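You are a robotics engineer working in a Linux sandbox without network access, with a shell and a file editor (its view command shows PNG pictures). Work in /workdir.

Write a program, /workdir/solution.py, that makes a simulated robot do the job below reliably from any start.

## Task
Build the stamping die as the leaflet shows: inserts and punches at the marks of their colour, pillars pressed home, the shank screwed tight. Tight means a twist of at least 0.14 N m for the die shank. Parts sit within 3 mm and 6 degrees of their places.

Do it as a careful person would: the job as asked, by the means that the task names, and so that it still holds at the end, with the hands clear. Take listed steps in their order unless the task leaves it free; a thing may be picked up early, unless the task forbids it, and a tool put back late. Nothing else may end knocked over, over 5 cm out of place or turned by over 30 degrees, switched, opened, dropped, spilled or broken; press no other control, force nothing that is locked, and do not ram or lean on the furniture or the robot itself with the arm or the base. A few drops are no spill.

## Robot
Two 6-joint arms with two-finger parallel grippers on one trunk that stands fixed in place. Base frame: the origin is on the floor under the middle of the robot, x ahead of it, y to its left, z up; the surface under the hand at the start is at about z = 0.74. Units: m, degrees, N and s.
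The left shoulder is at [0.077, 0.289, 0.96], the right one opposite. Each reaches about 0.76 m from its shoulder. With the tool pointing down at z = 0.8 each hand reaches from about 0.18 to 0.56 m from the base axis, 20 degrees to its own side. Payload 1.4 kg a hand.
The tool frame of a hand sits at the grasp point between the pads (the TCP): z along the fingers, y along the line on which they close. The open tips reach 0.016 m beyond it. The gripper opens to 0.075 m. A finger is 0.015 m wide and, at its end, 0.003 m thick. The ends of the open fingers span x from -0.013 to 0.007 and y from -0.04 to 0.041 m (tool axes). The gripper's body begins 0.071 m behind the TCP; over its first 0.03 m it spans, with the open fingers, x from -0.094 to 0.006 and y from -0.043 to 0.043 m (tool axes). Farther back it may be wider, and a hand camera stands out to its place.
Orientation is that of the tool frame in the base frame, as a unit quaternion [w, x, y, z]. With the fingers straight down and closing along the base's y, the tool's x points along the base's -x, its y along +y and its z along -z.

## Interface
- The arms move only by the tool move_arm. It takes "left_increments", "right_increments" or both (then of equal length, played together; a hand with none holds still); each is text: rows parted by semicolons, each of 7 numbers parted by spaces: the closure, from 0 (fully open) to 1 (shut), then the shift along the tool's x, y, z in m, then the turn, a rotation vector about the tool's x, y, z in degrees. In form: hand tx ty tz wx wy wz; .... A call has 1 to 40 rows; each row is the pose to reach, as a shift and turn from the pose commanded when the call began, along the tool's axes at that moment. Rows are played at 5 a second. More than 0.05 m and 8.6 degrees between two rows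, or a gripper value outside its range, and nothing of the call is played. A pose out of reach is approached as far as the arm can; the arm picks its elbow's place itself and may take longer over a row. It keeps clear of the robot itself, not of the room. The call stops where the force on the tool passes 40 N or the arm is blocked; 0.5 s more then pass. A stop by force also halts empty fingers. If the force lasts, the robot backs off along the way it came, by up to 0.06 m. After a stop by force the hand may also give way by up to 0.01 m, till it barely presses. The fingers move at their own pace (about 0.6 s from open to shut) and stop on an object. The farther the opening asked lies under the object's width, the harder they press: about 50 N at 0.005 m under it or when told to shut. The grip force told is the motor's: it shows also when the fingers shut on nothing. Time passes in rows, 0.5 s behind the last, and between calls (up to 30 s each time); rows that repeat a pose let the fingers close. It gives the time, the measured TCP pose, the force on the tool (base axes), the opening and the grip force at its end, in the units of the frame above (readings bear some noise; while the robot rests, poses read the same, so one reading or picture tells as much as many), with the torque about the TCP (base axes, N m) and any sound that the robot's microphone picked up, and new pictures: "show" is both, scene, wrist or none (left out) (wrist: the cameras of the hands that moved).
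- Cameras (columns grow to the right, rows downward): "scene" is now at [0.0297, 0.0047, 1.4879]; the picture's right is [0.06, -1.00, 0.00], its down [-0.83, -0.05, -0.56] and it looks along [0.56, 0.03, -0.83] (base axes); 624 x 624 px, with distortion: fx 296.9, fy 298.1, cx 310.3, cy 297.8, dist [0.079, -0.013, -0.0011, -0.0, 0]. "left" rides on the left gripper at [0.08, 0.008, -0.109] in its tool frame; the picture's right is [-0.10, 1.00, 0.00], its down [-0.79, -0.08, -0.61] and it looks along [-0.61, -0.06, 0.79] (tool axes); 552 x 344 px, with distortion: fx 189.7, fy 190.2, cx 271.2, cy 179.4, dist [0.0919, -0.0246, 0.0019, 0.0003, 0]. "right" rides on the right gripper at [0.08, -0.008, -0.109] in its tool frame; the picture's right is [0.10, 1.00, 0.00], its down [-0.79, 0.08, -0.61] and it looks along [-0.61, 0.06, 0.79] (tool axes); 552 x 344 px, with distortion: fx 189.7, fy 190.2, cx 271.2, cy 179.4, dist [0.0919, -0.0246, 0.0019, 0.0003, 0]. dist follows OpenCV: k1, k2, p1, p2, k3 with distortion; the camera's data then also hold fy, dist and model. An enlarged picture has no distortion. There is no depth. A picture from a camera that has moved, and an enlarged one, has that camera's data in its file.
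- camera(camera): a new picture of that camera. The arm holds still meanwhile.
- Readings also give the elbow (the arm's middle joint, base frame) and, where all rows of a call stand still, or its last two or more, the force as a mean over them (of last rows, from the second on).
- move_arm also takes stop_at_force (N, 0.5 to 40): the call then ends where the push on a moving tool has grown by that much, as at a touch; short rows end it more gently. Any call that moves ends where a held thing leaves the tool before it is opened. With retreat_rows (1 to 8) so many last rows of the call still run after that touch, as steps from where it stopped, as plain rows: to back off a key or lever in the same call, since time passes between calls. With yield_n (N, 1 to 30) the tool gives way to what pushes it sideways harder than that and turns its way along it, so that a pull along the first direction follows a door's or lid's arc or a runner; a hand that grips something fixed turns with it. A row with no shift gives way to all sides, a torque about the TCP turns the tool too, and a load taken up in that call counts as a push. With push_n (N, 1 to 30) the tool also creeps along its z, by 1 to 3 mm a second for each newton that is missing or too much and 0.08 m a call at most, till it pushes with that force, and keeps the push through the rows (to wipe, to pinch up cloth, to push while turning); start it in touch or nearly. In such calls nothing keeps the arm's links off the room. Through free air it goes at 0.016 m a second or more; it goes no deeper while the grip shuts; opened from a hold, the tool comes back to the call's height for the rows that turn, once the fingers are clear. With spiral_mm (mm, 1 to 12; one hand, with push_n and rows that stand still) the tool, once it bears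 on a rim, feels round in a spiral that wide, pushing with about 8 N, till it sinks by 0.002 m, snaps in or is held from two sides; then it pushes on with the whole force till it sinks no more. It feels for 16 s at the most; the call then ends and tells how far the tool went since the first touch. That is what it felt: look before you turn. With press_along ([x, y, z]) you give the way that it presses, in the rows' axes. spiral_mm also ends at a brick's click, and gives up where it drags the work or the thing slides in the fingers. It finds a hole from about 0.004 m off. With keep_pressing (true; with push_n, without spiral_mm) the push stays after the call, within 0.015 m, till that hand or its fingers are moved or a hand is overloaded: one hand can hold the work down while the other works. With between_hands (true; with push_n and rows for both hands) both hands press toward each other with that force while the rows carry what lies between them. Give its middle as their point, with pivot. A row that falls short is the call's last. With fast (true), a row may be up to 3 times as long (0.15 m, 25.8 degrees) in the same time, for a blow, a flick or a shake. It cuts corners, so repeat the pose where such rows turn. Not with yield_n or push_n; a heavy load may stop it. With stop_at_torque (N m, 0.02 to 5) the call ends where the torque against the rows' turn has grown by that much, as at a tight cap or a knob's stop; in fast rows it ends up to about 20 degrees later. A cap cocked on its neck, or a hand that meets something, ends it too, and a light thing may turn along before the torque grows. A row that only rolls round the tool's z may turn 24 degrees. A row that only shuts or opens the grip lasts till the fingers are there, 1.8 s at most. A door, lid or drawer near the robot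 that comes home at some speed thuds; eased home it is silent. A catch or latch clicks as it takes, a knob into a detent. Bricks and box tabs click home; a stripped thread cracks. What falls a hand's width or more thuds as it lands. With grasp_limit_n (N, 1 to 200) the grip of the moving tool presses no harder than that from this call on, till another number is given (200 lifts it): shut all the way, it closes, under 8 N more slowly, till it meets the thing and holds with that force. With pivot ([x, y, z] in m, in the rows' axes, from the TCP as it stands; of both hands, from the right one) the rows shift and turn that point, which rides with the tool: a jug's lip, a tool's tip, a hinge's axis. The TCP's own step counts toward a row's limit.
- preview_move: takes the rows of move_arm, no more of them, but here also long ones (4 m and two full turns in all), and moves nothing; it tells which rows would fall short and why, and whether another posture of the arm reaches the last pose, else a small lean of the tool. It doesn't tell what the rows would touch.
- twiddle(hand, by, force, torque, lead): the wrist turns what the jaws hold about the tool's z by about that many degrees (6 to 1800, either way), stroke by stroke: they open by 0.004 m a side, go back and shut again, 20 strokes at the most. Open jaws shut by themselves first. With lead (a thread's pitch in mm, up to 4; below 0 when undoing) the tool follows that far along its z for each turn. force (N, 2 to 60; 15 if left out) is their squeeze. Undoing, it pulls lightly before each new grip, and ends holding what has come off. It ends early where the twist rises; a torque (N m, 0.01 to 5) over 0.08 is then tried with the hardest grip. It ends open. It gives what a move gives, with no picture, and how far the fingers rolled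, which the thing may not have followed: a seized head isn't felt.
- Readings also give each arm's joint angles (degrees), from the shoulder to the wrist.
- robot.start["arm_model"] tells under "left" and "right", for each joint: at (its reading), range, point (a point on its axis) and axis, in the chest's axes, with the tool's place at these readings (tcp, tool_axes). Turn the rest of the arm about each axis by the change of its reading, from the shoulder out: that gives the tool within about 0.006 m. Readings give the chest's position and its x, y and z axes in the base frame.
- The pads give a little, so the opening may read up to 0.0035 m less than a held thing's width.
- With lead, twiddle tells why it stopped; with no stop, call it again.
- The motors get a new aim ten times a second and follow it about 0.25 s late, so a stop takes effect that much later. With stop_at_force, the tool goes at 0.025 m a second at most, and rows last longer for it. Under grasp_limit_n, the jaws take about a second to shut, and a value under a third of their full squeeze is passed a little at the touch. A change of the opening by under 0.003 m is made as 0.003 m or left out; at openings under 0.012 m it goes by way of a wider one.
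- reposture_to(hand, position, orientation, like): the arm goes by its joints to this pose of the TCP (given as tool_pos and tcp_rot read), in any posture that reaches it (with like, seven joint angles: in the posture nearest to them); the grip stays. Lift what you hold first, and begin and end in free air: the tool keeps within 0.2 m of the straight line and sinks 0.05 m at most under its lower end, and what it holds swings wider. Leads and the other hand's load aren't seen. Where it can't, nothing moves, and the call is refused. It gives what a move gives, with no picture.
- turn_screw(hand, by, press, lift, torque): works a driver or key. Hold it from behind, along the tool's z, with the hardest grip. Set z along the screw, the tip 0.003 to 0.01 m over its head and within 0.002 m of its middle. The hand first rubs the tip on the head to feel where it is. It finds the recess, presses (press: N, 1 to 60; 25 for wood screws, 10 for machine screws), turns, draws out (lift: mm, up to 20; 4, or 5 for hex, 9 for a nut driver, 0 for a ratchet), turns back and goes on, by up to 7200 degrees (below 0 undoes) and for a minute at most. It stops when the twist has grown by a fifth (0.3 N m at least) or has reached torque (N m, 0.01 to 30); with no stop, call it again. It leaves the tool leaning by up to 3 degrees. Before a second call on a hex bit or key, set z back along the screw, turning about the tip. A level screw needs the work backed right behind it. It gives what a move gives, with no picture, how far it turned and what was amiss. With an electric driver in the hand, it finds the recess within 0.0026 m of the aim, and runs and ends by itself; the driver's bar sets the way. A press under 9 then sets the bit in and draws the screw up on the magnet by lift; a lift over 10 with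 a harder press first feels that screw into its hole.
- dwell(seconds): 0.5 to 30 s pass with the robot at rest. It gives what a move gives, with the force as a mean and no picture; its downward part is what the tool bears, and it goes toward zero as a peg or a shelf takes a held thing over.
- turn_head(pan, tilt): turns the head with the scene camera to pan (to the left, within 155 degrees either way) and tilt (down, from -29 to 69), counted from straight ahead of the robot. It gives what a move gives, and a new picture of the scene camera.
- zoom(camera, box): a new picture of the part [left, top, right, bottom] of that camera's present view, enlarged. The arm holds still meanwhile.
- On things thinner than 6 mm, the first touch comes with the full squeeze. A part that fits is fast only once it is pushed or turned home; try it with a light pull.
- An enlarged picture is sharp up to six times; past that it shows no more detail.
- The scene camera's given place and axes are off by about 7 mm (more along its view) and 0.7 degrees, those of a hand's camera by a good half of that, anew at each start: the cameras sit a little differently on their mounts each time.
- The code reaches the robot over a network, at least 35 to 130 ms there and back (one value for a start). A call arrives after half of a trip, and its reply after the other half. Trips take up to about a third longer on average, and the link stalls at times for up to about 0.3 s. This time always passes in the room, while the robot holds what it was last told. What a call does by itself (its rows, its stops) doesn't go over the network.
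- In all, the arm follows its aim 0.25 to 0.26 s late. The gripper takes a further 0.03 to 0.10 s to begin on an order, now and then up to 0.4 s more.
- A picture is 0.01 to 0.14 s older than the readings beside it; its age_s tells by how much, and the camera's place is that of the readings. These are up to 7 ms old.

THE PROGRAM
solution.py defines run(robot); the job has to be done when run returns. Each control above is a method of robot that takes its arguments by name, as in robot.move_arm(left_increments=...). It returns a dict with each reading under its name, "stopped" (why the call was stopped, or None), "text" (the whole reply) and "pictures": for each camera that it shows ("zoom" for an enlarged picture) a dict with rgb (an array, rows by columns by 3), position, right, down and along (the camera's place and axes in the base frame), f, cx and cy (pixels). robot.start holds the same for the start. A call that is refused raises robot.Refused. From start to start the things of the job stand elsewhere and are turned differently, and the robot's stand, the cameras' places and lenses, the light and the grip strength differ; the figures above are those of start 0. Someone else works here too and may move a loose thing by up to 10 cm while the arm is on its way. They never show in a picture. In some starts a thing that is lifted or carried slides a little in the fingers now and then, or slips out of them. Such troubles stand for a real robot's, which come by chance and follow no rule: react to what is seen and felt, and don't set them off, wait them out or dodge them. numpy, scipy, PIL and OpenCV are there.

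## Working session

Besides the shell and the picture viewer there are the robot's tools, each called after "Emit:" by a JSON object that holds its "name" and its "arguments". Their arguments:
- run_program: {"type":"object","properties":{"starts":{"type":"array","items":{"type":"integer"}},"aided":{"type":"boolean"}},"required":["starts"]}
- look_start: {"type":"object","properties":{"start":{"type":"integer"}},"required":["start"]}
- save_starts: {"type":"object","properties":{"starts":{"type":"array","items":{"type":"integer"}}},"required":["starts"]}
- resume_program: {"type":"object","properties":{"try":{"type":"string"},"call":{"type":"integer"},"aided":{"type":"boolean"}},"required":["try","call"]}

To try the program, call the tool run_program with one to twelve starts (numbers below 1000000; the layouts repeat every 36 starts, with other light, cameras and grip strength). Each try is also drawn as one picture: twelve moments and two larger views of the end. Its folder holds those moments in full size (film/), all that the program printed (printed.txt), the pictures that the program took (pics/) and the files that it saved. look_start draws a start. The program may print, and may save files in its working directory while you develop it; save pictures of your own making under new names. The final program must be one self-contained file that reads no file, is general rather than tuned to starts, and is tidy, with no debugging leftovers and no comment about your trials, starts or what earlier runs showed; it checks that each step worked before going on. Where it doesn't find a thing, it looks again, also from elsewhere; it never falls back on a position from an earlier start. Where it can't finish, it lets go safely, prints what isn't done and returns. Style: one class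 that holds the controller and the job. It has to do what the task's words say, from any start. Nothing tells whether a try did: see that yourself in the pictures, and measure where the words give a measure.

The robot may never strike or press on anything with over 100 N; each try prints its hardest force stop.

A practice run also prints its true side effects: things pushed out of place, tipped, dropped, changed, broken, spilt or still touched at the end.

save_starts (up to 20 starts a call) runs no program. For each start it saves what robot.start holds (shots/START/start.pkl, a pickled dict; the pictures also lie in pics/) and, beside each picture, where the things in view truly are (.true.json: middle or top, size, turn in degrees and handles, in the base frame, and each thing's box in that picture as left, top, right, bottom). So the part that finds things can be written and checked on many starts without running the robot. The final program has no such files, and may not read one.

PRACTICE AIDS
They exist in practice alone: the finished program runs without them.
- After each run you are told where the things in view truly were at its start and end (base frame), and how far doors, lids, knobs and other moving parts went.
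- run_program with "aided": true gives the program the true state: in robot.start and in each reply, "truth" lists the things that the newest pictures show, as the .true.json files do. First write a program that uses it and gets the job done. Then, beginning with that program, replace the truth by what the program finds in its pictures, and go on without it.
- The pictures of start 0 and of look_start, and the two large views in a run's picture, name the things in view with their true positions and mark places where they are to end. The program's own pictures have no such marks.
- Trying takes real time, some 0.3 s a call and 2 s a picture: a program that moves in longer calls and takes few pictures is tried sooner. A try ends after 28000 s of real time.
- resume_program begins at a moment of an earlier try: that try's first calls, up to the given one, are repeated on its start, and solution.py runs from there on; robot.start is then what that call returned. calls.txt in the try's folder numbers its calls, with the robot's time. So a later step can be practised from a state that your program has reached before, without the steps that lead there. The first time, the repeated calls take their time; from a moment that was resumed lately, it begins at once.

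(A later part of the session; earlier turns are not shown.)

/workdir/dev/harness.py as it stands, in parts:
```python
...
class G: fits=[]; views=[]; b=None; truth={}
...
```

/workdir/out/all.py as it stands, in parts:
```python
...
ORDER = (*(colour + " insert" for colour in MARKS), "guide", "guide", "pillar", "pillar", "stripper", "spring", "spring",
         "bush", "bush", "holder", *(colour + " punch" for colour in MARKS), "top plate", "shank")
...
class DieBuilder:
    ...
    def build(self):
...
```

```bash
cd /workdir; cat src/e_look.py
```

```text
    # ---- looking

    def camera(self, name, source):
        """The true pose of a camera, from its given pose or from the joints of its arm."""
        return source @ self.scene_error if name == "scene" else self.tool(name, source) @ self.arms[name].eye

    def look(self, camera, points, margin=0):
        """An enlarged view that takes in the points and a margin round them."""
        lens = self.lenses[camera]
        local = carry(inv(self.camera(camera, self.scene_pose if camera == "scene" else self.joints(camera))), points)
        local = np.vstack([local + [margin, margin, 0], local - [margin, margin, 0]])
        flat = local[:, :2] / np.maximum(local[:, 2:], 20)
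        bend = 1 + lens["dist"][0] * np.minimum((flat**2).sum(1, keepdims=True), 1.5)
        size = np.array(lens["size"])
        pixels = np.clip(lens["f"] * flat * bend + [lens["cx"], lens["cy"]], 0, size)
        half = size / 2 * np.clip((np.ptp(pixels, axis=0) / size).max() * 1.1, 1 / 6, 1)
        middle = np.clip((pixels.min(0) + pixels.max(0)) / 2, half, size - half)
        box = [int(value) for value in np.r_[middle - half, middle + half].round()]
        picture = self.robot.zoom(camera=camera, box=box)["pictures"]["zoom"]
        if camera == "scene":
            source = camera_pose(picture)
            own = [(PALM, self.tool(hand)) for hand in self.arms]
        else:
            source = inverse(camera, camera_pose(picture) @ inv(self.arms[camera].mount))
            own = [(shape, self.tool(camera, source)) for shape in (fingers(self.width(camera)), Record(solids=PALM.solids[:1]))]
        return make_view(picture["rgb"], self.camera(camera, source), picture["f"], (picture["cx"], picture["cy"]),
                         camera=camera, source=source, own=own + [CROSSBAR])

    def panorama(self):
        """One sharp view of the bench, pieced together from enlarged scene pictures."""
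        tiles = [self.look("scene", outline(560, 470, 0, TABLE, (460, y))) for y in (-340, 120, 580)]
        whole = Record(**vars(tiles[1]))
        whole.focal, whole.centre = 850.0, np.zeros(2)
        border = project(whole, outline(640, 1420, 0, TABLE, (480, 120)))
        whole.centre = -border.min(0)
        size = tuple(int(value) for value in np.ptp(border, axis=0))
        rgb = np.zeros((*size[::-1], 3), np.uint8)
        for tile in tiles[::2] + tiles[1:2]:
            zoom = whole.focal / tile.focal
            warp = np.c_[zoom * np.eye(2), whole.centre - zoom * tile.centre]
            cv2.warpAffine(tile.rgb, warp, size, rgb, cv2.INTER_LINEAR, cv2.BORDER_TRANSPARENT)
        return make_view(rgb, whole.pose, whole.focal, whole.centre, camera="scene", source=whole.source, own=whole.own)

    def identify(self, view, part, low, high, spread):
        """The best match for a part between two corners; after trouble also for the ways it may have fallen."""
        others = self.obstacles(part) + view.own
        maps = masked_maps(view, others)
        guesses = [] if part.pose is None else [(part.kind, part.pose)]
        for kind in part.kinds() if self.failures or part.kind in FALLS else [part.kind]:
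            found = search(view, maps, kind, low, high)
            guesses += [(kind, pose) for score, pose in found[:4] if score > max(0.85 * found[0][0], 0.5)]
        fits = [match(view, maps, kind, pose, others, spread) for kind, pose in guesses]
        good = [fit for fit in fits if fit.merit > 1.15 and not (fit.kind in FALLS and self.cluttered(fit.pose))
                and not (part.last is not None and self.gap(part, fit.kind, grounded(fit.pose, view)) < -3)]
        if part.pose is not None and part.kind in FALLS and fits[0].support > 0.38:
            good.append(fits[0])  # seen from low down, a lying part may have no table behind it
        return max(good, key=lambda fit: fit.merit, default=None)

    def gap(self, part, kind, pose):
        """How far the part, lying so, would be from the other things; negative if it would be in one."""
        return clearance(carry(pose, skin(SHAPES[kind], 5)), self.obstacles(part))

    def propped_fits(self, view, part, place):
        """Matches for a part that lies on other things near a place, or leans on them."""
        known, long = self.obstacles(), part.name in (*PLATES, "guide", "pillar")
        twins = [body(other) for other in self.parts if other.name == part.name and other.pose is not None]
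        tops = [corners_of([body(other)])[:, 2].max() for other in self.parts
                if other.pose is not None and other.name in (*PLATES, "shoe", "rack", "guide", *["pillar"] * (part.name in PLATES))
                and clearance(np.c_[np.tile(place, (30, 1)), TABLE + np.arange(0, 150, 5)], [body(other)], 70) < 70]
        covered = cover(view, known)
        for kind in part.kinds():
            maps = masked_maps(view, twins + view.own)
            maps[0, covered] = np.maximum(maps[0], 1 - 0.8 * maps[main_colour(kind)])[covered]
            for level in set(np.round(tops)) | ({TABLE + 8} if long else set()):
                for _, pose in search(view, maps, kind, place - 100, place + 100, level)[:3]:
                    fit = match(view, maps, kind, pose, known + view.own, (4, 4, 7, 6, 7, 4) if long else (3, 3, 2, 8, 8, 5))
                    if -4 < self.gap(part, kind, fit.pose) < (25 if long else 5):
                        yield fit

    def spot(self, view, part, reach, spread=RESTING):
        """The match for a part near where it is thought to be, turned as little as its symmetry allows."""
        fit = self.identify(view, part, part.pose[:2, 3] - reach, part.pose[:2, 3] + reach, spread)
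        if fit:
            turn = max(at(yaw=HANDLING[fit.kind].turns), key=lambda turn: (fit.pose @ turn)[:3, 0] @ part.pose[:3, 0])
            axes = np.kron(np.eye(2), turn[:3, :3])
            fit.pose, fit.information = fit.pose @ turn, axes.T @ fit.information @ axes
        return fit

    def locate(self, view, parts, low=BENCH[0], high=BENCH[1]):
        """Searches the view for those of the parts whose place is unknown, the clearest matches first."""
        for least in (1.35, 0):
            for part in parts:
                if part.pose is None:
                    fit = self.identify(view, part, low, high, SCENE_SPREAD)
                    if fit and fit.merit > least:
                        part.kind, part.pose = fit.kind, grounded(fit.pose, view)

    def viewpoint(self, hand, point, bearing, tilt, distance):
        """A tool pose from which the hand's camera looks at the point."""
        reach = point - SHOULDERS[hand]
        pose = pointing(np.degrees(np.arctan2(reach[1], reach[0])) + bearing, tilt)
        return at(*(point - carry(pose @ self.arms[hand].eye, [distance * unit(np.array([0, -0.35, 1]))])[0])) @ pose

    def sees(self, hand, pose, points):
        """Whether the hand's camera has the points clear of the trunk, with the tool at this pose."""
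        return hidden(points, (pose @ self.arms[hand].eye)[:3, 3], [CROSSBAR], 0).mean() < 0.15

    def visit(self, hand, point, wanted):
        """Brings the hand's camera as near as it can to the wanted bearing, tilt and distance from the point."""
        options = np.array(list(itertools.product(range(-90, 91, 15), range(-40, 41, 10), range(190, 400, 30))))
        points, obstacles = self.hand_skin(hand), self.obstacles()
        for option in options[np.argsort(norm((options - wanted) / [30, 15, 50], axis=1))]:
            pose = self.viewpoint(hand, point, *option)
            joints = self.joints_for(hand, pose)
            if (slack(joints) > 5 and self.sees(hand, pose, point + outline(24, 24, 12))
                    and self.room(hand, joints, points, obstacles, TABLE + 40) > 22):
                self.travel(hand, pose)
                return True
        return False

    # ---- learning the errors of arms and cameras

    def learn_eye(self, hand):
        """Finds the hand's camera relative to the fingers that it sees."""
        arm, bodies = self.arms[hand], [(fingers(self.width(hand)), self.tool(hand))]
        view = self.look(hand, carry(self.tool(hand), outline(40, 110, 0, 0)))
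        fit = align(view, bodies, [], view.pose, (4, 4, 4, 0.4, 0.4, 0.4))
        if fit.support > 0.5:
            arm.eye = inv(self.tool(hand)) @ inv(fit.move) @ self.tool(hand) @ arm.eye
        return fit.support > 0.5

    def note(self, view, part, fit):
        if fit is None:
            return
        covariance = inv(fit.information + 1e-3 * np.eye(6)) + np.diag(np.square([0.7, 0.7, 0.7, 0.2, 0.2, 0.2]))
        self.sightings.append(Record(camera=view.camera, source=view.source, part=self.parts.index(part),
                                     seen=inv(view.pose) @ fit.pose, weight=np.linalg.cholesky(inv(covariance)).T))

    def adjust(self):
        """Fits the errors of joints, tools and scene camera, and the sighted parts' places, to all sightings."""
        sighted = sorted({sighting.part for sighting in self.sightings})
        spread = np.r_[ARM_SPREAD, ARM_SPREAD, 5, 5, 8, 0.6, 0.6, 0.6]
        places = {index: self.parts[index].pose for index in sighted}

        def misfit(values):
            for (hand, arm), (base, joints, tip) in zip(self.arms.items(), values[:36].reshape(2, 3, 6)):
                arm.base = at(*SHOULDERS[hand]) @ motion(base + BASE_LEAN) @ at(*-SHOULDERS[hand])
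                arm.offsets, arm.tip = joints, motion(tip)
            self.scene_error = motion(values[36:42])
            for index, (x, y, yaw) in zip(sighted, values[42:].reshape(-1, 3)):
                self.parts[index].pose = places[index] @ at(x, y, yaw=yaw)
            return np.concatenate([values[:42] / spread] + [
                sighting.weight @ vector_of(inv(self.camera(sighting.camera, sighting.source) @ sighting.seen)
                                            @ self.parts[sighting.part].pose) for sighting in self.sightings])

        misfit(least_squares(misfit, np.zeros(42 + 3 * len(sighted)), loss="soft_l1", f_scale=2, ftol=1e-4).x)

    def calibrate(self, overview):
        """Looks at the shoe and at things to the sides with each hand from several sides."""
        self.sightings = []
        self.note(overview, self.shoe, self.spot(overview, self.shoe, 15, SCENE_SPREAD))
        loose = [part for part in self.parts if part.kind in LOOSE and part.pose is not None]
        for hand, shoulder in SHOULDERS.items():
            self.use(hand)
            plan = [(self.shoe, 0, 0), (self.shoe, -60, 10), (self.shoe, 60, -10)]
            for place, tilt in (((480, 0), 25), ((250, shoulder[1] / 2), 0)):
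                part = min(loose, key=lambda part: norm(part.pose[:2, 3] - shoulder[:2] - place) - 3 * HANDLING[part.kind].width)
                self.note(overview, part, self.spot(overview, part, 15, SCENE_SPREAD))
                plan.append((part, 0, tilt))
            knows_eye, seen = False, 0
            for part, bearing, tilt in plan:
                if self.visit(hand, part.pose[:3, 3], (bearing, tilt, 220 if seen else 280)):
                    knows_eye = knows_eye or self.learn_eye(hand)
                    view = self.look(hand, corners_of([body(part)]), 20 if seen else 45)
                    fit = self.spot(view, part, 20 if seen else 60, (4, 4, 5, 1, 1, 3) if seen else (6, 6, 12, 3, 3, 4))
                    if fit:
                        self.note(view, part, fit)
                        self.adjust()
                        seen += 1
            if seen < 2 or not knows_eye:
                raise Trouble(f"the {hand} arm could not be calibrated")

    # ---- taking stock

    def read_rack(self, view):
        """Tells which part stands at which place of the rack; the parts also fix the rack's pose along its length."""
        kinds, racks = ("pillar", *RACKED), self.rack.pose @ at(np.arange(-60.0, 61, 3))
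        slots = at(np.array(RACK_PLACES, float), z=np.array([[RACKED[kind]] for kind in kinds]))
        scores = np.stack([likeness(view, view.colours, SHAPES[kind], racks[:, None] @ row)
                           for kind, row in zip(kinds, slots)], 1)
        choices = [linear_sum_assignment(table, maximize=True) for table in scores]
        best = np.argmax([table[choice].sum() for table, choice in zip(scores, choices)])
        rack, slots = racks[best], slots[choices[best]]
        bodies = [(SHAPES["rack"], rack)] + [(SHAPES[kind], rack @ slot) for kind, slot in zip(kinds, slots)]
        self.rack.pose = grounded(align(view, bodies, view.own, rack, (3, 3, 5, 0.7, 0.7, 1)).move @ rack, view)
        self.parts += [Part(kind, self.rack.pose @ slot, "racked") for kind, slot in zip(kinds, slots)]

    def read_marks(self, view):
        """Tells the station of each colour from the marks on the shoe."""
        patches = carry(self.shoe.pose @ at(np.array(STATIONS, float), MARK_ROW, 24), outline(8, 3, 0))
        shares = [read_maps(view.colours, COLOURS.index(colour), project(view, patches)).mean(1) for colour in MARKS]
        rows, columns = linear_sum_assignment(shares, maximize=True)
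        self.stations = {MARKS[row]: STATIONS[column] for row, column in zip(rows, columns)}
        return np.array(shares)[rows, columns].min()

    def map_mat(self, view):
        """Maps where things show that are none of the job's, and how far each place is from the mat's edge."""
        axes = [np.arange(low, high, GRID) for low, high in zip(*BENCH)]
        pixels = project(view, np.stack(np.meshgrid(*axes, [TABLE], indexing="ij"), -1)[:, :, 0])
        strange = (view.colours[0] < 0.5) & ~cover(view, self.obstacles() + view.own, 10)
        self.clutter = cv2.dilate(np.uint8(read_maps(strange[None], 0, pixels) & inside(view, pixels)), None)
        movable = cover(view, [body(part) for part in self.parts if part.kind in HANDLING and part.state == "loose"
                               and part.pose is not None], 10)
        mat = read_maps(((view.colours[0] > 0.5) | movable)[None], 0, pixels) & inside(view, pixels)
        mat = cv2.medianBlur(mat.astype(np.uint8), 3)
        _, regions, sizes, _ = cv2.connectedComponentsWithStats(mat, connectivity=4)
        mat = np.pad(regions[1:-1, 1:-1] == 1 + sizes[1:, cv2.CC_STAT_AREA].argmax(), 1)
        self.mat = GRID * cv2.distanceTransform(mat.astype(np.uint8), cv2.DIST_L2, 3)

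    def inland(self, points):
        return read_bench(self.mat, points).min(-1)

    def cluttered(self, pose):
        return self.clutter is not None and read_bench(self.clutter, pose[:3, 3])

    def seek(self, parts):
        """Looks for missing parts with the hands' cameras, first where the scene camera cannot see."""
        behind = self.shoe.pose[:2, 3] + (110, 0)
        for place in [(175, y) for y in range(-480, 760, 200)] + [behind + (0, y) for y in (-90, 90)]:
            if all(part.pose is not None for part in parts):
                break
            hand = "left" if place[1] > 0 else "right"
            self.use(hand)
            if self.visit(hand, np.r_[place, TABLE], (0, 0, 280)):
                view = self.look(hand, outline(200, 320, 0, TABLE, place))
                self.locate(view, parts, np.subtract(place, (70, 130)), np.add(place, (70, 130)))

    def take_stock(self, view):
        """Finds anew the loose things that the view does not show where they were."""
        loose = [part for part in self.parts if part.state in ("loose", "propped") and part is not self.shoe]
        for part in loose:
            if part.state == "propped" or part.pose is not None and not self.confirm(view, part):
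                part.lose(part.pose)
        self.locate(view, loose)

    def confirm(self, view, part):
        """Whether the view bears out a part's pose, or at least cannot tell."""
        others = self.obstacles(part) + view.own
        if hidden(corners_of([body(part)]), view.pose[:3, 3], others, 0).mean() > 0.15:
            return True
        fit = match(view, masked_maps(view, others), part.kind, part.pose, others, SCENE_SPREAD)
        part.pose = grounded(fit.pose, view)
        return fit.merit > 1.2

    def check_ground(self, hand, point):
        """Makes sure that nothing unknown stands round the point of the bench that the hand goes down to."""
        ground = point * [1, 1, 0] + [(x, y, TABLE + 12) for x in range(-60, 61, 4) for y in range(-60, 61, 4) if np.hypot(x, y) < 60]
        view = self.look(hand, ground)
        known = cover(view, self.obstacles() + view.own, int(8 * view.focal / norm(point - view.pose[:3, 3])))
        pixels = project(view, ground)
        odd = read_maps(((view.colours[0] < 0.5) & ~known)[None], 0, pixels) & inside(view, pixels)
        if np.sum(odd & (self.inland(ground[:, None]) > 30)) > 8:
            raise Trouble("something new is in the way")

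    def survey(self):
        """Finds everything on the bench, and calibrates on the way."""
        self.turn_head(self.random.uniform(-4, 4) * self.failures)
        self.calibrate(self.overlook())
        view = self.overlook()
        if self.read_marks(view) < 0.5:
            raise Trouble("the marks on the shoe cannot be read")
        self.map_mat(view)
        self.seek(self.parts)

    def overlook(self):
        """Finds all that the scene camera shows, from scratch."""
        self.use(None)
        view = self.panorama()
        self.parts = [part for part in self.parts if part.state != "racked"]
        for part in self.parts:
            part.pose = None
        self.locate(view, self.parts)
        if self.shoe.pose is None or self.rack.pose is None:
            raise Trouble("the shoe or the rack is not to be seen")
        self.read_rack(view)
        return view

    def turn_head(self, pan):
        self.reading = self.robot.turn_head(pan=pan, tilt=55)
        self.scene_pose = camera_pose(self.reading["pictures"]["scene"])
```

```bash
cd /workdir; cat src/f_handle.py
```

```text
    # ---- planning grips

    def handiest(self, hand, stops, opening, obstacles, needed, push=0.0):
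        """Of several series of tool poses the easiest that keeps clear: its cost and its index."""
        joints = self.joints_for(hand, stops)
        costs = strain(joints).max(1) + min(self.failures, 2) * self.random.random(len(stops))  # a new try goes another way
        points, best = self.hand_skin(hand, opening), (np.inf, None)
        for index in np.argsort(costs):
            if costs[index] >= best[0]:
                break
            room = self.room(hand, joints[index], points, obstacles, TABLE - 12, push)
            if room > needed:
                best = min(best, (costs[index] + max(1 - room / (4 * needed), 0), index), key=lambda option: option[0])
        return best

    def plan(self, part, source=None, target=None, stances=None):
        """The easiest way to take a part from where it is, or from a source, and to fit it at a target; else None."""
        how, fitting, obstacles, plans = HANDLING[part.kind], HANDLING[part.name], self.obstacles(part), []
        source = part.pose if source is None else source
        push = PRESS[2] if part.name == "pillar" else 1.5 * fitting.push
        if target is not None:
            stances = stances or [(tilt, skew) for tilt in how.tilts for skew in how.skews if skew != 90]
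            target = target @ at(yaw=fitting.turns) @ inv(SHAPES[part.kind].rest)
            target = at(z=np.linspace(how.short, fitting.rise, 3)) @ target[:, None]
        for hand, (tilt, skew) in itertools.product(self.arms, stances or itertools.product(ANY_TILT, how.skews)):
            poses = grips(part.kind, tilt, skew)
            takes = (source @ poses)[:, None]
            takes = np.concatenate([at(z=part.draw()) @ takes, backed(takes, np.linspace(0, APPROACH, 3))], 1)
            leaves = takes if target is None else target @ poses[0]
            bound = sum(strain(self.joints_for(hand, stops)).max(1).min() for stops in (takes, leaves)) / (1 + (target is None))
            plans.append(Record(hand=hand, takes=takes, leaves=leaves, poses=poses, cost=(tilt / 35) ** 2, bound=bound, twist=0))
        best = None
        for plan in sorted(plans, key=lambda plan: plan.cost + plan.bound):
            if plan.cost + plan.bound >= (best.cost if best else np.inf):
                break
            cost, leave = 0, 0
            if target is not None:
                cost, leave = self.handiest(plan.hand, plan.leaves, how.width, obstacles, 0.5, push)
            for margin in (9, 5):
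                plan.opening = min(how.width + 2 * margin, OPEN)
                more, take = self.handiest(plan.hand, plan.takes, plan.opening, obstacles, 2.5)
                if take is not None:
                    break
            plan.cost += cost + more + (9 - margin) / 4
            if plan.cost < (best.cost if best else np.inf):
                best, plan.grip = plan, plan.poses[take]
                plan.turn = at(yaw=fitting.turns[leave] - how.turns[take])
        return best

    # ---- taking hold

    def find_closely(self, hand, part):
        """Corrects the part's pose with the hand's camera, and makes sure that it is about where it was."""
        view = self.look(hand, corners_of([body(part)]), 18)
        kind, pose = part.kind, part.pose
        if part.state == "loose":
            fit = self.spot(view, part, 22)
        else:
            fit = align(view, [body(part)], self.obstacles(part) + view.own, pose @ at(z=HANDLING[kind].height),
                        (3.5, 3.5, 1.5, 0.5, 0.5, 1))
            fit = Record(kind=kind, pose=fit.move @ pose) if fit.support > 0.35 else None
        if fit:
            part.kind, part.pose = fit.kind, fit.pose
        elif part is not self.shoe and (part.state == "loose" or self.failures > 1):
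            part.lose(pose)
        if not fit or fit.kind != kind or np.abs(vector_of(inv(pose) @ fit.pose)).max() > 10:
            raise Trouble(f"the {part.name} is not where it was")

    def approach(self, hand, part, grip, opening):
        """Looks at the part closely and brings the hand, so far open, above a pose given in the part's frame."""
        arm, above = self.arms[hand], backed(part.pose @ grip, APPROACH)
        self.use(hand)
        arm.opening = OPEN
        direct = (self.sees(hand, above, corners_of([body(part)]))
                  and self.room(hand, self.joints_for(hand, above), self.hand_skin(hand), self.obstacles()) > 4)
        if direct:
            self.travel(hand, above)
        elif not self.visit(hand, part.pose[:3, 3], (0, 0, 190)):
            raise Trouble(f"there is no view of the {part.name}")
        self.find_closely(hand, part)
        if part.state == "loose" and not self.failures:
            self.check_ground(hand, part.pose[:3, 3])
        arm.opening = opening
        if not direct:
            self.travel(hand, backed(part.pose @ grip, APPROACH))

    def settle(self, hand, goal, within, point=(0, 0, 0)):
        """Repeats a move until a point of the tool is about that near its goal, asking a little less each time."""
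        for leeway in (1, 1.2, 1.5, 2, 2.5):
            if norm(self.miss(hand, goal, point) * [1, 1, 0.5]) < within * leeway:
                break
            self.glide(hand, goal)

    def holds(self, hand):
        return -5.5 < self.width(hand) - self.arms[hand].span < 3

    def clasp(self, hand, part):
        self.arms[hand].span = HANDLING[part.kind].width
        self.set_opening(hand, 0)
        if not self.holds(hand):
            raise Trouble(f"the fingers missed the {part.name}")

    def grasp(self, part, plan):
        """Closes the fingers on the part."""
        hand, arm, how = plan.hand, self.arms[plan.hand], HANDLING[part.kind]
        self.approach(hand, part, at(yaw=plan.twist) @ plan.grip, plan.opening + abs(plan.twist) * 0.7)
        part.pose = part.pose @ at(yaw=plan.twist)
        goal = part.pose @ plan.grip
        self.glide(hand, backed(goal, how.depth + 6), 10)
        self.glide(hand, goal, 6)
        self.settle(hand, goal, 1.3)
        off = vector_of(inv(goal) @ self.tool(hand)) * [1, 0, 1, 0, 1, 0]
        if norm(off[:3]) > 5:
            raise Trouble(f"the fingers do not get down to the {part.name}")
        self.clasp(hand, part)
        if part.state == "racked":
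            part.home = part.pose
        arm.held, arm.grip, self.heard = part, inv(plan.grip @ motion(off)), ""

    def lift(self, hand):
        part = self.arms[hand].held
        self.glide(hand, at(z=part.draw()) @ self.tool(hand), 6, HANDLING[part.kind].weight * UP)

    def see_grip(self, hand, view, jarred=False):
        """Measures how the held part sits between the fingers; it may have slid down, or turned if it was jarred."""
        arm, tool = self.arms[hand], self.tool(hand, view.source)
        spread, fits = (2, 0.7, 2, 0.5, 5 if jarred else 1.5, 0.5), []
        for drop in np.arange(0, max(HANDLING[arm.held.kind].depth - 6, 13), 6):
            pose = at(z=-drop) @ tool @ arm.grip
            fit = align(view, [(SHAPES[arm.held.kind], pose)], view.own, tool @ at(z=10), spread)
            fits.append((fit.support - (drop > 0) * 0.06, fit.move @ pose))
        support, pose = max(fits, key=lambda fit: fit[0])
        if support < 0.35:
            raise Trouble(f"the {arm.held.name} is not seen in the fingers")
        arm.grip = inv(tool) @ pose

    def release(self, hand, rise):
        """Lets go of the part where it is and draws the hand up."""
        arm = self.arms[hand]
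        self.lean(hand, np.zeros(3))
        part, pose = arm.held, self.tool(hand)
        part.pose, arm.held = pose @ arm.grip, None
        self.set_opening(hand, arm.span + SLACK)
        self.glide(hand, at(z=rise) @ pose, 9)

    def lean(self, hand, force):
        """Changes the force on what the tool touches, staying where it is."""
        rows = int(norm(force - self.arms[hand].force) / 3) + 1
        self.follow(hand, np.tile(self.joints(hand), (rows, 1)), force, False)

    # ---- moving things about the bench

    def free_places(self, hand, part, reserved):
        """For one spot after another, those handy for the hand first, the poses where the part stands clear of all."""
        spots = np.stack(np.meshgrid(*[np.arange(low, high, 20) for low, high in zip(*BENCH)]), -1).reshape(-1, 2)
        costs = np.abs(norm(spots - SHOULDERS[hand][:2], axis=1) - 400) + 0.25 * norm(spots - part.pose[:2, 3], axis=1)
        points, obstacles = skin(SHAPES[part.kind], 10), self.obstacles(part) + list(reserved)
        for spot in spots[np.argsort(costs)[:1200]]:
            poses = at(*spot, TABLE, yaw=np.arange(0, 360, 30))
            poses = poses[self.inland(carry(poses, points)) > 20]
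            poses = [pose for pose in poses if clearance(carry(pose, points), obstacles, 35) >= 28]
            if poses:
                yield np.array(poses)

    def landing(self, hand, reserved=(), suits=lambda pose: True):
        """A free place that suits, at which the hand can stand the part that it holds."""
        arm = self.arms[hand]
        for places in itertools.islice(self.free_places(hand, arm.held, reserved), 150):
            for lean in HANDLING[arm.held.kind].leans:
                poses = places @ inv(arm.grip @ at(pitch=lean) if lean else arm.grip)
                stops = at(z=[0, 25]) @ poses[:, None]
                options = [k for k in np.flatnonzero(strain(self.joints_for(hand, stops)).max(1) < 2.5) if suits(places[k])]
                if options:
                    _, best = self.handiest(hand, stops[options], arm.span, self.obstacles(), 2.5)
                    if best is not None:
                        return poses[options[best]]
        raise Trouble(f"there is no place to set the {arm.held.name} down")

    def shoves(self, part):
        """Ways to move a part with a fingertip: a plate towed by an end hole, anything else pushed from behind.

        Each has the tip's place in the part's frame, its direction, and the part's poses on the way, a STRIDE apart.
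        """
        lengths = STRIDE * np.arange(1, 20)
        if part.kind in PLATES:
            for end, bearing in itertools.product((0, 180), range(-100, 101, 20)):
                hole = at(yaw=end) @ at(POSTS[1])
                towed = [part.pose @ hole]
                way = at(yaw=heading(towed[0]) + bearing)[:3, 0]
                for length in lengths:
                    drawbar = TRAIL * towed[-1][:3, 0] + STRIDE * way
                    towed.append(at(*(towed[0][:3, 3] + length * way), yaw=np.degrees(np.arctan2(drawbar[1], drawbar[0]))))
                yield hole[:3, 3] + (HANDLING[part.kind].height - 4) * UP, way, np.array(towed[1:]) @ at(POSTS[0])
            return
        shape = SHAPES[part.kind], at()
        middle = (corners_of([shape]).min(0) + corners_of([shape]).max(0)) / 2
        for back in at(yaw=np.arange(0, 360, 30))[:, :3, 0]:
            tip = next(tip for tip in middle + np.arange(0, 200, 2)[:, None] * back if clearance(tip, [shape]) > 10)
            way = unit(-part.pose[:3, :3] @ back * [1, 1, 0])
            yield np.r_[tip[:2], 4], way, at(*((lengths[:, None] - 6) * way).T) @ part.pose

    def plan_shove(self, hand, part):
        """The shortest shove to where the part can be gripped: the tool in the part's frame, its shift, the part's end."""
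        points, obstacles, options = skin(SHAPES[part.kind], 10), self.obstacles(part), []
        shore, gap = min(self.inland(carry(part.pose, points)), 10), min(self.gap(part, part.kind, part.pose) - 1, 5)
        for tip, way, poses in self.shoves(part):
            clear = itertools.takewhile(lambda cloud: clearance(cloud, obstacles) > gap and self.inland(cloud) >= shore,
                                        carry(poses, points))
            options += [(count, tip, way, poses) for count in range(3, len(list(clear)) + 1, 2)]
        yaws, tilts = np.array(list(itertools.product(range(0, 360, 15), range(-10, 56, 5)))).T
        for count, tip, way, poses in sorted(options, key=lambda option: option[0]):
            if self.plan(part, poses[count - 1]) and self.plan(part, poses[count - 3]):
                hooks, shift = at(*tip) @ pointing(yaws, tilts) @ at(1.5, 0, -FINGER[0, 0]), count * STRIDE * way
                starts = part.pose @ hooks
                stops = np.stack([starts, backed(starts, APPROACH), at(*shift / 2) @ starts, at(*shift) @ starts], 1)
                _, best = self.handiest(hand, stops, 0, obstacles, 2.5, 4)
                if best is not None:
                    return hooks[best], shift, poses[count - 1]
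        raise Trouble(f"the {part.name} cannot be reached")

    def shove(self, part):
        """Moves a part that no hand can grip where it lies, with the shut fingertips."""
        hand = self.nearest_hand(part.pose)
        hook, shift, end = self.plan_shove(hand, part)
        self.approach(hand, part, hook, 0)
        goal, push = part.pose @ hook, 3.0 * (part.kind in PLATES)
        self.glide(hand, at(z=12) @ goal)
        self.settle(hand, at(z=12) @ goal, 1.3)
        self.glide(hand, goal, 4, -0.7 * push * UP, False)
        self.lean(hand, push * (unit(shift) - UP))
        self.glide(hand, at(*shift) @ goal, 5, free=False)
        self.lean(hand, np.zeros(3))
        self.glide(hand, at(z=30) @ self.tool(hand), 5)
        part.pose = end
        self.review()

    def twist_for(self, part):
        """The least angle by which the closing fingers have to turn the part to get a grip on it, or None."""
        points, obstacles = skin(SHAPES[part.kind], 10), self.obstacles(part)
        for twist in (0, 15, -15, 30, -30, 50, -50)[:7 if part.name == "guide" else 5 if "insert" in part.name else 1]:
            sweep = part.pose @ at(yaw=np.linspace(0, twist, 5))
            if (not twist or clearance(carry(sweep, points), obstacles) > 2) and self.plan(part, sweep[-1]):
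                return twist
        return None

    def set_aside(self, part, reserved=(), suits=lambda pose: True):
        """Moves a part to a free place of the bench that suits."""
        if self.twist_for(part) is None:
            self.shove(part)
        twist = None if part.pose is None else self.twist_for(part)
        if twist is None:
            raise Trouble(f"the {part.name} cannot be reached")
        plan = self.plan(part, part.pose @ at(yaw=twist))
        plan.twist = twist
        self.grasp(part, plan)
        self.lift(plan.hand)
        self.set_down(plan.hand, reserved, suits)

    def take(self, part, **purpose):
        """Lifts a part with a grip that serves the purpose, after moving it to where there is one; gives the plan."""
        plan = self.plan(part, **purpose)
        if plan is None and part.state != "racked":
            self.set_aside(part, suits=lambda pose: self.plan(part, pose, **purpose))
            plan = self.plan(part, **purpose)
        if plan is None:
            raise Trouble(f"there is no way to take the {part.name}")
        self.grasp(part, plan)
        self.lift(plan.hand)
        return plan

    def put_away(self, hand):
        """Returns the held part to the rack, or puts it on a free place of the bench."""
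        arm = self.arms[hand]
        part, best = arm.held, None
        self.withdraw(hand)
        if part.kind in RACKED:
            self.see_grip(hand, self.look(hand, corners_of([(SHAPES[part.kind], self.tool(hand) @ arm.grip)]), 30), True)
            goals = part.home @ at(yaw=HANDLING[part.kind].turns) @ inv(arm.grip)
            _, best = self.handiest(hand, at(z=[0, DRAW]) @ goals[:, None], arm.span, self.obstacles(), 0.5)
        if best is None:
            self.set_down(hand)
            return
        self.travel(hand, at(z=DRAW) @ goals[best])
        goal = self.enter(hand, goals[best], RACK_TOP - RACKED[part.kind])
        if goal is None:
            raise Trouble(f"the {part.name} does not go back into the rack")
        self.glide(hand, goal, 5, free=False)
        self.release(hand, DRAW)
        part.pose, part.state = part.home, "racked"

    def set_down(self, hand, reserved=(), suits=lambda pose: True):
        """Stands the held part on a free place of the bench that suits, and lets go."""
        arm = self.arms[hand]
        part, goal = arm.held, self.landing(hand, reserved, suits)
        self.travel(hand, at(z=25) @ goal)
        self.glide(hand, at(z=-3) @ goal, 5, -UP, False)
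        self.release(hand, max(corners_of([(SHAPES[part.kind], goal @ arm.grip)])[:, 2].max() - goal[2, 3] + 25, 25))
        part.pose, part.state = at(*part.pose[:2, 3], TABLE, yaw=heading(part.pose)), "loose"

    def let_go(self, hand):
        """As a last resort, lowers the held part over free ground until it rests on something, and opens the fingers."""
        arm = self.arms[hand]
        part = arm.held
        self.withdraw(hand)
        with suppress(Trouble):
            self.travel(hand, at(z=25) @ self.landing(hand))
        pose = self.tool(hand)
        gap = carry(pose, self.hand_skin(hand, arm.span))[:, 2].min() - TABLE - 3
        for joints in itertools.takewhile(lambda joints: slack(joints) > 0, self.line(hand, pose, at(z=-gap) @ pose, 5)):
            self.follow(hand, joints[None], free=False)
            if self.miss(hand, self.tool(hand, joints))[2] > 6:
                break
        self.release(hand, 25)
        part.lose(part.pose)

    def turn_over(self, part):
        """Gives a fallen part a quarter turn and stands it on the bench."""
        after, rest = FALLS[part.kind].after, SHAPES[part.kind].rest
        plan = self.take(part, stances=RIGHTING)
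        arm = self.arms[plan.hand]
        arm.grip = arm.grip @ inv(plan.turn) @ rest @ inv(SHAPES[after].rest)
        part.kind = after
        self.set_down(plan.hand)

    def shoe_way(self):
        """Where both hands reach the shoe well, with the ground swept on the way and what stands on it."""
        start = self.shoe.pose
        spots = np.vstack([start[:2, 3], list(itertools.product(range(260, 420, 10), range(-130, 130, 10)))])
        left, right = (norm(spots - shoulder[:2], axis=1) for shoulder in SHOULDERS.values())
        costs = sum(np.maximum(excess, 0) ** 2 for excess in ((right - 415) / 15, (left - 440) / 30, (295 - spots[:, 0]) / 20))
        costs += norm(spots - start[:2, 3], axis=1) / 150 + 0.5 * (np.arange(len(spots)) > 0)
        foot = carry(start, outline(196, 92, 0))
        others = {part: carry(part.pose, skin(SHAPES[part.kind], 10)) for part in self.parts
                  if part is not self.shoe and part.pose is not None}
        best = Record(cost=np.inf)
        for index in np.argsort(costs):
            if costs[index] >= best.cost:
                break
            target = at(*(spots[index] - start[:2, 3])) @ start
            end = carry(target, outline(196, 92, 0))
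            swept = solid(np.vstack([ring + z * UP for ring in (foot, end) for z in (0, 150)])), at()
            berth = block(196, 92, 0, 0, 150), target
            blocking = [part for part, cloud in others.items() if clearance(cloud, [swept], 14) < 14
                        or clearance(cloud, [berth], 60) < (22 if part.state == "loose" else 55)]
            cost = costs[index] + 1.2 * len(blocking)
            if cost < best.cost and all(part.state == "loose" for part in blocking) and self.inland(end) > 5:
                best = Record(cost=cost, target=target, blocking=blocking, swept=swept)
        if best.cost == np.inf:
            raise Trouble("there is no room for the shoe within reach")
        return best

    def bring_shoe(self):
        """Slides the shoe, which is too heavy to lift, to where both hands reach it."""
        way = self.shoe_way()
        shift = (way.target - self.shoe.pose)[:3, 3]
        if norm(shift) < 8:
            return
        for part in way.blocking:
            self.set_aside(part, [way.swept])
        plan = self.plan(self.shoe, target=way.target)
        if plan is None:
            raise Trouble("the shoe is out of reach")
        hand, plan.opening = plan.hand, 2 * SLOTS[1] - 3.5
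        self.grasp(self.shoe, plan)
        start, drag = self.tool(hand), 5 * unit(shift) + 6 * UP
        self.lean(hand, drag)
        self.glide(hand, at(*shift) @ start, 7, free=False)
        self.release(hand, 40)
        self.review()
```

```bash
cd /workdir; cat src/g_job.py src/h_run.py
```

```text
    # ---- fitting parts to the die

    def assembly(self):
        return [self.shoe] + [part for part in self.parts if part.state == "fitted"]

    def place_die(self, pose):
        level = at(*pose[:2, 3], TABLE, yaw=heading(pose))
        for part in self.assembly():
            part.pose = level @ part.seat

    def see_die(self, view, others, leave_out=None):
        """The shoe's pose as the view shows it, from a match of the shoe and all that is on it."""
        bodies = [body(part) for part in self.assembly() if part is not leave_out]
        fit = align(view, bodies, others + view.own, self.shoe.pose @ at(z=40), (2.5, 2.5, 2.5, 0.6, 0.6, 0.5))
        if fit.support < 0.35:
            raise Trouble("the die is not seen where it was")
        seen = fit.move @ self.shoe.pose
        self.place_die(seen)
        return seen

    def look_at_die(self, hand, part_body):
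        return self.look(hand, np.vstack([corners_of([part_body]), carry(self.shoe.pose, outline(170, 80, 0, 24))]), 4)

    def sight_seat(self, hand, seat, jarred):
        """Holds the part over its seat, a plate beside it, and looks at both; gives the tool's pose at the seat."""
        arm = self.arms[hand]
        shape, how = SHAPES[arm.held.kind], HANDLING[arm.held.kind]
        sides = np.array([-72, 72] if arm.held.kind in PLATES else [0])
        poses = at(z=how.rise) @ self.shoe.pose @ seat @ at(y=sides) @ inv(arm.grip)
        self.travel(hand, poses[strain(self.joints_for(hand, poses)).argmin()])
        view = self.look_at_die(hand, (shape, self.tool(hand) @ arm.grip))
        self.see_grip(hand, view, jarred)
        return self.see_die(view, [(shape, self.tool(hand, view.source) @ arm.grip)]) @ seat @ inv(arm.grip)

    def enter(self, hand, goal, height):
        """Takes the held part past a rim that it meets at that height above its goal.

        While the part lands on the rim, it hops to places round about. Gives the goal that led in, or None.
        """
        arm = self.arms[hand]
        depth, point = min(height, 11), arm.grip[:3, 3]
        ahead = unit(goal[:3, 0] * [1, 1, 0])
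        for count, (along, across) in enumerate(HOPS):
            aim = at(*(along * ahead + across * np.cross(UP, ahead))) @ goal
            inner = aim @ self.raised(hand, height - depth)
            if count:
                above = inner @ self.raised(hand, self.miss(hand, inner, point)[2] + 3)
                self.glide(hand, above, 5, free=False)
                self.settle(hand, above, 0.9, point)
            self.glide(hand, inner, 4, free=False)
            miss = self.miss(hand, inner, point)
            if miss[2] < (depth + HANDLING[arm.held.kind].proud - 0.5) / 2 and norm(miss[:2]) < 5:
                return aim
        return None

    def raised(self, hand, height):
        """The move of the tool that raises the held part along its own axis."""
        grip = self.arms[hand].grip
        return grip @ at(z=height) @ inv(grip)

    def lower(self, hand, goal, short):
        """Takes the held part down past all rims to its seat, or so far short of it; tells if it got there."""
        arm = self.arms[hand]
        how, point = HANDLING[arm.held.kind], arm.grip[:3, 3]
        if norm(self.miss(hand, goal)[:2]) > 20:
            self.glide(hand, goal @ self.raised(hand, how.rise))
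        for gap in (8, 3):
            above = goal @ self.raised(hand, how.rims[0] - how.seat + gap)
            self.glide(hand, above, 9)
        self.settle(hand, above, 0.9, point)
        for rim in [rim for rim in how.rims if rim > how.seat + short]:
            if rim != how.rims[0]:
                self.glide(hand, goal @ self.raised(hand, rim - how.seat + 2), 7, free=False)
            goal = self.enter(hand, goal, rim - how.seat)
            if goal is None:
                return False
        self.glide(hand, goal @ self.raised(hand, short), 7, free=False)
        return True

    def press(self, hand, goal):
        """Pushes the held part onto its seat, a pillar harder and harder until it snaps in; tells if it is there."""
        arm = self.arms[hand]
        how, point = HANDLING[arm.held.kind], arm.grip[:3, 3]
        self.lean(hand, -how.push * UP)
        if arm.held.kind != "pillar":
            return self.miss(hand, goal, point)[2] < how.proud + 1.5
        for push in PRESS:
            if "snap" not in self.heard and norm(self.miss(hand, goal, point)[:2]) < 7:
                self.lean(hand, -push * UP)
        return "snap" in self.heard

    def mount(self, hand, seat, short=0):
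        """Carries the held part to its seat and lets it go there."""
        part = self.arms[hand].held
        how, part.seat = HANDLING[part.kind], seat
        for tries in range(4 if part.name in RACKED else 3):
            goal = self.sight_seat(hand, seat, tries > 0)
            if self.lower(hand, goal, short) and (short or self.press(hand, goal)):
                break
            self.glide(hand, goal @ self.raised(hand, how.rise), force=how.weight * UP, free=False)
        else:
            raise Trouble(f"the {part.kind} does not go in")
        part.state = "fitted"
        self.release(hand, min(how.rise, 45))
        part.pose = self.shoe.pose @ seat

    def seated(self, hand, part, proud):
        """Whether a part is at its seat, or at most so far above it; else notes that it is stuck or lost."""
        self.set_opening(hand, OPEN)
        part.state = "fitted"
        view = self.look_at_die(hand, body(part))
        shoe = self.see_die(view, [body(part)], part)
        others = [(SHAPES[other.kind], shoe @ other.seat) for other in self.assembly() if other is not part] + view.own
        shape, seat, fits = SHAPES[part.kind], shoe @ part.seat, []
        for rise, spread in [(0, (0.5, 0.5, 3, 0.4, 0.4, 0.4))] + [(rise, (1.5, 1.5, 4, 2, 4, 1)) for rise in (8, 18)]:
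            pose = seat @ at(z=rise)
            fit = align(view, [(shape, pose)], others, pose, spread)
            fits.append((fit.support - (rise > 0) * 0.18, fit.move @ pose))
            if fit.support > 0.6:
                break
        support, pose = max(fits, key=lambda fit: fit[0])
        if support < 0.33:
            part.lose(part.pose)
        elif (corners_of([(shape, pose)]) - corners_of([(shape, seat)]))[:, 2].max() > proud:
            part.state, part.pose = "stuck", self.shoe.pose @ inv(shoe) @ pose
        return part.state == "fitted"

    def seated_aslant(self, hand, part, proud):
        """The same, seen from one side."""
        seat = self.shoe.pose @ part.seat
        part.pose = seat if part.pose is None else part.pose
        self.visit(hand, seat[:3, 3] + HANDLING[part.kind].height * UP, (self.random.uniform(-80, 80), 10, 190))
        return self.seated(hand, part, proud)

    def inspect(self, hand, part, proud):
        if not self.seated(hand, part, proud) and not self.seated_aslant(hand, part, proud):
            raise Trouble(f"the {part.name} is not at its seat")

    def seat_for(self, kind):
        """Where the next part of a kind belongs, in the shoe's frame."""
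        fitted = sum(part.kind == kind for part in self.assembly())
        if kind == "guide":
            return at(0, SLOTS[fitted], HANDLING[kind].seat)
        return at(POSTS[fitted] if ORDER.count(kind) == 2 else self.stations.get(kind.split()[0], 0), 0, HANDLING[kind].seat)

    def next_part(self, name):
        """The nearest part of that name that is not fitted yet."""
        spares = [part for part in self.parts if part.name == name and part.state != "fitted"]
        if all(part.pose is None for part in spares):
            self.seek(spares)
        spares = [part for part in spares if part.pose is not None]
        if not spares:
            raise Trouble(f"no {name} is to be found")
        return min(spares, key=lambda part: norm(part.pose[:3, 3] - self.shoe.pose[:3, 3]))

    def mount_fallen(self, part, seat):
        """Takes a part of the rack from where it lies straight to its seat, with the hand leaning; gives the hand."""
        kind, rest = part.kind, SHAPES[part.kind].rest
        plan = self.take(part, target=self.shoe.pose @ seat, stances=RIGHTING)
        arm = self.arms[plan.hand]
        part.kind, arm.grip = part.name, arm.grip @ rest
        try:
            self.mount(plan.hand, seat @ plan.turn, HANDLING[kind].short)
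        finally:
            if arm.held and part.state != "fitted" and "snap" not in self.heard:
                part.kind, arm.grip = kind, arm.grip @ inv(rest)
        self.visit(plan.hand, part.pose[:3, 3] + HANDLING[part.kind].height * UP, (0, 0, 190))
        return plan.hand

    def fit_part(self, count):
        """Fits the part that has this many before it in the leaflet's order."""
        for part in self.parts:
            if part.state == "stuck":
                self.seated_aslant(self.nearest_hand(part.pose), part, HANDLING[part.kind].proud)
            if part.pose is None and part.last is not None and (self.failures or part.name == ORDER[count]):
                self.hunt(part)
            if part.state == "propped":
                self.set_aside(part)
        if len(self.assembly()) > count + 1:
            return
        if self.failures and not count:
            self.bring_shoe()
        part, seat = self.next_part(ORDER[count]), self.seat_for(ORDER[count])
        while part.kind in FALLS and part.name not in RACKED:
            self.turn_over(part)
        if part.kind in FALLS:
            hand = self.mount_fallen(part, seat)
        else:
            plan = self.take(part, target=self.shoe.pose @ seat)
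            hand = plan.hand
            self.mount(hand, seat @ plan.turn)
        self.inspect(hand, part, HANDLING[part.kind].proud)

    def hunt(self, part):
        """Looks for a lost part round the place where it was last: on the bench, at its seat, on things, in the rack."""
        hand, place, views = self.nearest_hand(part.last), part.last[:2, 3], []
        self.use(hand)
        for bearing in np.array([-50, 50]) + self.random.uniform(-30, 30):
            if part.pose is None and self.visit(hand, np.r_[place, TABLE + 20], (bearing, 0, 280)):
                views.append(self.look(hand, outline(260, 260, 0, TABLE, place)))
                self.locate(views[-1], [part], place - 130, place + 130)
        if part.pose is not None:
            return
        fits = [fit for view in views for fit in self.propped_fits(view, part, place) if fit.merit > 1.3]
        if part.seat is not None and norm(place - (self.shoe.pose @ part.seat)[:2, 3]) < 20:
            part.kind = part.name
            if self.seated_aslant(hand, part, HANDLING[part.kind].proud) and not fits:
                return
        if fits:
            best = max(fits, key=lambda fit: fit.merit)
            part.kind, part.pose, part.state = best.kind, best.pose @ at(z=1.5), "propped"
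        elif part.home is not None and norm(place - part.home[:2, 3]) < 40:
            part.kind, part.pose, part.state = part.name, part.home, "racked"

    # ---- screwing the shank

    def stroke(self, hand, shank):
        """Joints, 2 degrees apart, for the longest clockwise turn that the hand can make round the shank."""
        yaws = np.arange(0, -720, -2)
        joints = self.joints_for(hand, shank.pose @ at(z=2, yaw=yaws) @ grips("shank", 0)[0])
        limits = np.flatnonzero(slack(joints) < 6)
        longest = np.diff(limits).argmax()
        path = joints[limits[longest] + 1:limits[longest + 1]]
        if len(path) < 30:
            raise Trouble("the shank is out of reach")
        return path

    def twist(self, hand):
        return self.reading[hand + "_torque"][2]

    def turn_shank(self, hand, shank, path, loads):
        """Grips the shank, turns it through one stroke or until it is tight, and lets go; adds to the loads felt."""
        self.follow(hand, path[1:7:2])
        idle = [self.twist(hand)]
        self.clasp(hand, shank)
        place = 5
        while place < len(path) - 1 and not tight(loads):
            easy = max(loads[-3:]) < 0.08
            step = min(9 if easy else 1, len(path) - 1 - place)
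            place += step
            self.follow(hand, path[place:place - step:-3][::-1], -3 * UP, False)
            loads.append(self.twist(hand) - np.median(idle[-5:]))
            if easy and loads[-1] < 0.08:
                idle.append(self.twist(hand))
        self.lean(hand, np.zeros(3))
        self.set_opening(hand, 44)

    def tighten(self):
        """Screws the shank down stroke by stroke until the twist has risen."""
        self.fit_part(len(ORDER) - 1)
        shank = next(part for part in self.parts if part.kind == "shank")
        hand = self.nearest_hand(shank.pose)
        self.use(hand)
        path = self.stroke(hand, shank)
        self.travel(hand, at(z=40) @ self.tool(hand, path[len(path) // 6]))
        self.inspect(hand, shank, HANDLING["shank"].proud)
        path, loads = self.stroke(hand, shank), [0.0]
        self.arms[hand].opening = 44
        self.glide(hand, self.tool(hand, path[len(path) // 6]))
        self.follow(hand, path[len(path) // 6::-3])
        for _ in range(1 + 900 // len(path)):
            self.turn_shank(hand, shank, path, loads)
            if tight(loads):
                break
            self.follow(hand, path[::-3])
        else:
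            raise Trouble("the shank does not come tight")
        self.withdraw(hand)
        self.inspect(hand, shank, 3.5)

    # ---- the whole job

    def review(self):
        """Finds the die and all loose parts anew in the scene camera's view."""
        self.use(None)
        view = self.panorama()
        fit = align(view, [body(part) for part in self.assembly()], view.own, self.shoe.pose, SCENE_SPREAD)
        if fit.support > 0.5:
            self.place_die(grounded(fit.move @ self.shoe.pose, view))
        else:
            fit = self.spot(view, self.shoe, 130, SCENE_SPREAD)
            if fit:
                self.place_die(grounded(fit.pose, view))
        self.take_stock(view)

    def free_hands(self):
        """Puts back what the hands hold and takes them out of the way."""
        for hand, arm in self.arms.items():
            if arm.lost:
                self.regain(hand)
            part = arm.held
            if part and part is not self.shoe and not self.holds(hand):
                part.lose(self.tool(hand) @ arm.grip)
                arm.held = None
            elif part is self.shoe or part and (part.state == "fitted" or "snap" in self.heard):
                part.state = "loose" if part is self.shoe else "fitted"
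                self.release(hand, 25)
            elif part and self.failures < TRIES - 3:
                self.put_away(hand)
            elif part:
                self.let_go(hand)
            if arm.opening == 0:
                self.lean(hand, np.zeros(3))
                self.set_opening(hand, self.width(hand) + 2 * SLACK)
            if self.tool(hand)[2, 3] < TABLE + 200:
                self.withdraw(hand)
        self.use(None)

    def attempt(self, step, *arguments):
        """Does a step; after trouble it clears the hands, looks again and starts the step anew."""
        for self.failures in range(TRIES):
            try:
                if self.failures:
                    self.free_hands()
                    if self.mat is not None:
                        self.review()
                step(*arguments)
                return True
            except (Trouble, self.robot.Refused, ValueError) as trouble:
                print(f"Trouble: {trouble}.")
        return False

    def build(self):
        steps = [("finding the parts", self.survey), ("placing the shoe", self.bring_shoe),
                 *[(kind, self.fit_part, count) for count, kind in enumerate(ORDER)], ("tightening the shank", self.tighten)]
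        while steps and self.attempt(*steps[0][1:]):
            steps.pop(0)
        self.attempt(self.free_hands)
        print("Not done: " + ", ".join(step[0] for step in steps) if steps else "The die is built.")


def run(robot):
    DieBuilder(robot).build()
```

```bash
cd /workdir; cat dev/wrapper.py; cat dev/tg dev/sm dev/off.py; cat > dev/cfg.py <<'E'
def main(b):
    names=sorted(set(ORDER)); rng=G.rng
    G.drops={str(n):str(rng.choice(['on','on','edge','any'])) for n in rng.choice(names,3,replace=False)}
    print('drops',G.drops)
    b.build()
E
cmp solution.py dev/wrapper.py && echo same; python3 dev/lib.py; nproc
```

```text
import sys
sys.path.insert(0, '/workdir/dev')
import harness
def run(robot):
    harness.run(robot)
#!/bin/bash
# tg RUN a b [width] : condensed trace for calls a..b ; ALL=1 keeps moves
f=$(ls -d /workdir/runs/$1* | head -1)/trace.txt
P="glide|travel |lean|TEXT|see_die|free_hands| take | enter .*\[-?0\. +-?0\. +-?0\.\]"; [ -n "$ALL" ] && P="stops so far: [0-9]+$"
awk -F'[][ ]' -v a=${2:-0} -v b=${3:-99999} '$2>=a && $2<=b' $f | awk -v p="$P" '/!!/ || $0 !~ p' 2>/dev/null | sed -E 's/np.float64\(([0-9.]+)\)/\1/g; s/array//g; s/ +/ /g' | cut -c1-${4:-150}
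#!/bin/bash
# short summary of a run's oddities
for d in /workdir/runs/$1*; do echo "== $(basename $d) $(tail -2 $d/printed.txt | tr '\n' ' ' | cut -c1-150)"; sed 's/np.float64//g; s/  */ /g' $d/trace.txt | grep -E "!!|enter .*(None|[2-9]\.[0-9]?)|seated .* False|TEXT|overlook \['|review \['|seek \['|fmt|press [a-z ]* False|twist_for|shove |hunt |DROP|put_away" | grep -v -E "heard: snap$|stops so far: [0-9]+$|!! play stopped" | cut -c1-${2:-170} | head -${3:-30}; grep -A12 Traceback $d/printed.txt; done
import sys,pickle
sys.path.insert(0,'/workdir/dev')
from lib import *
def load(run,state,call=None):
    b=DieBuilder.__new__(DieBuilder); vars(b).update(pickle.load(open(f'/workdir/runs/{run}/state_{state}.pkl','rb')))
    if call:
        L=pickle.load(open(f'/workdir/runs/{run}/log.pkl','rb'))['log']; b.reading=[d for d in L if d['n']<=call and 'left_tool_pos' in d][-1]
    return b
def why(b,hand,joints,points,obstacles,floor=TABLE):
    arm=b.arms[hand]; chain=arm.base@np.array(frames(hand,np.atleast_2d(joints)+arm.offsets)); cloud=carry(chain[-1]@arm.tip,points)
    fore=carry(chain[2],np.linspace([-60,0,60],LINKS[3],8)); aims=forward(hand,joints)
    return np.array([clearance(cloud,obstacles),clearance(cloud[:,len(PALM_SKIN):],[CROSSBAR]),clearance(fore,obstacles,65)-40,clearance(carry(aims,HULL),[TRUNK]),cloud[...,2].min()-floor,cloud[:,:len(PALM_SKIN),2].min()-TABLE]).round(1)
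same
2
```

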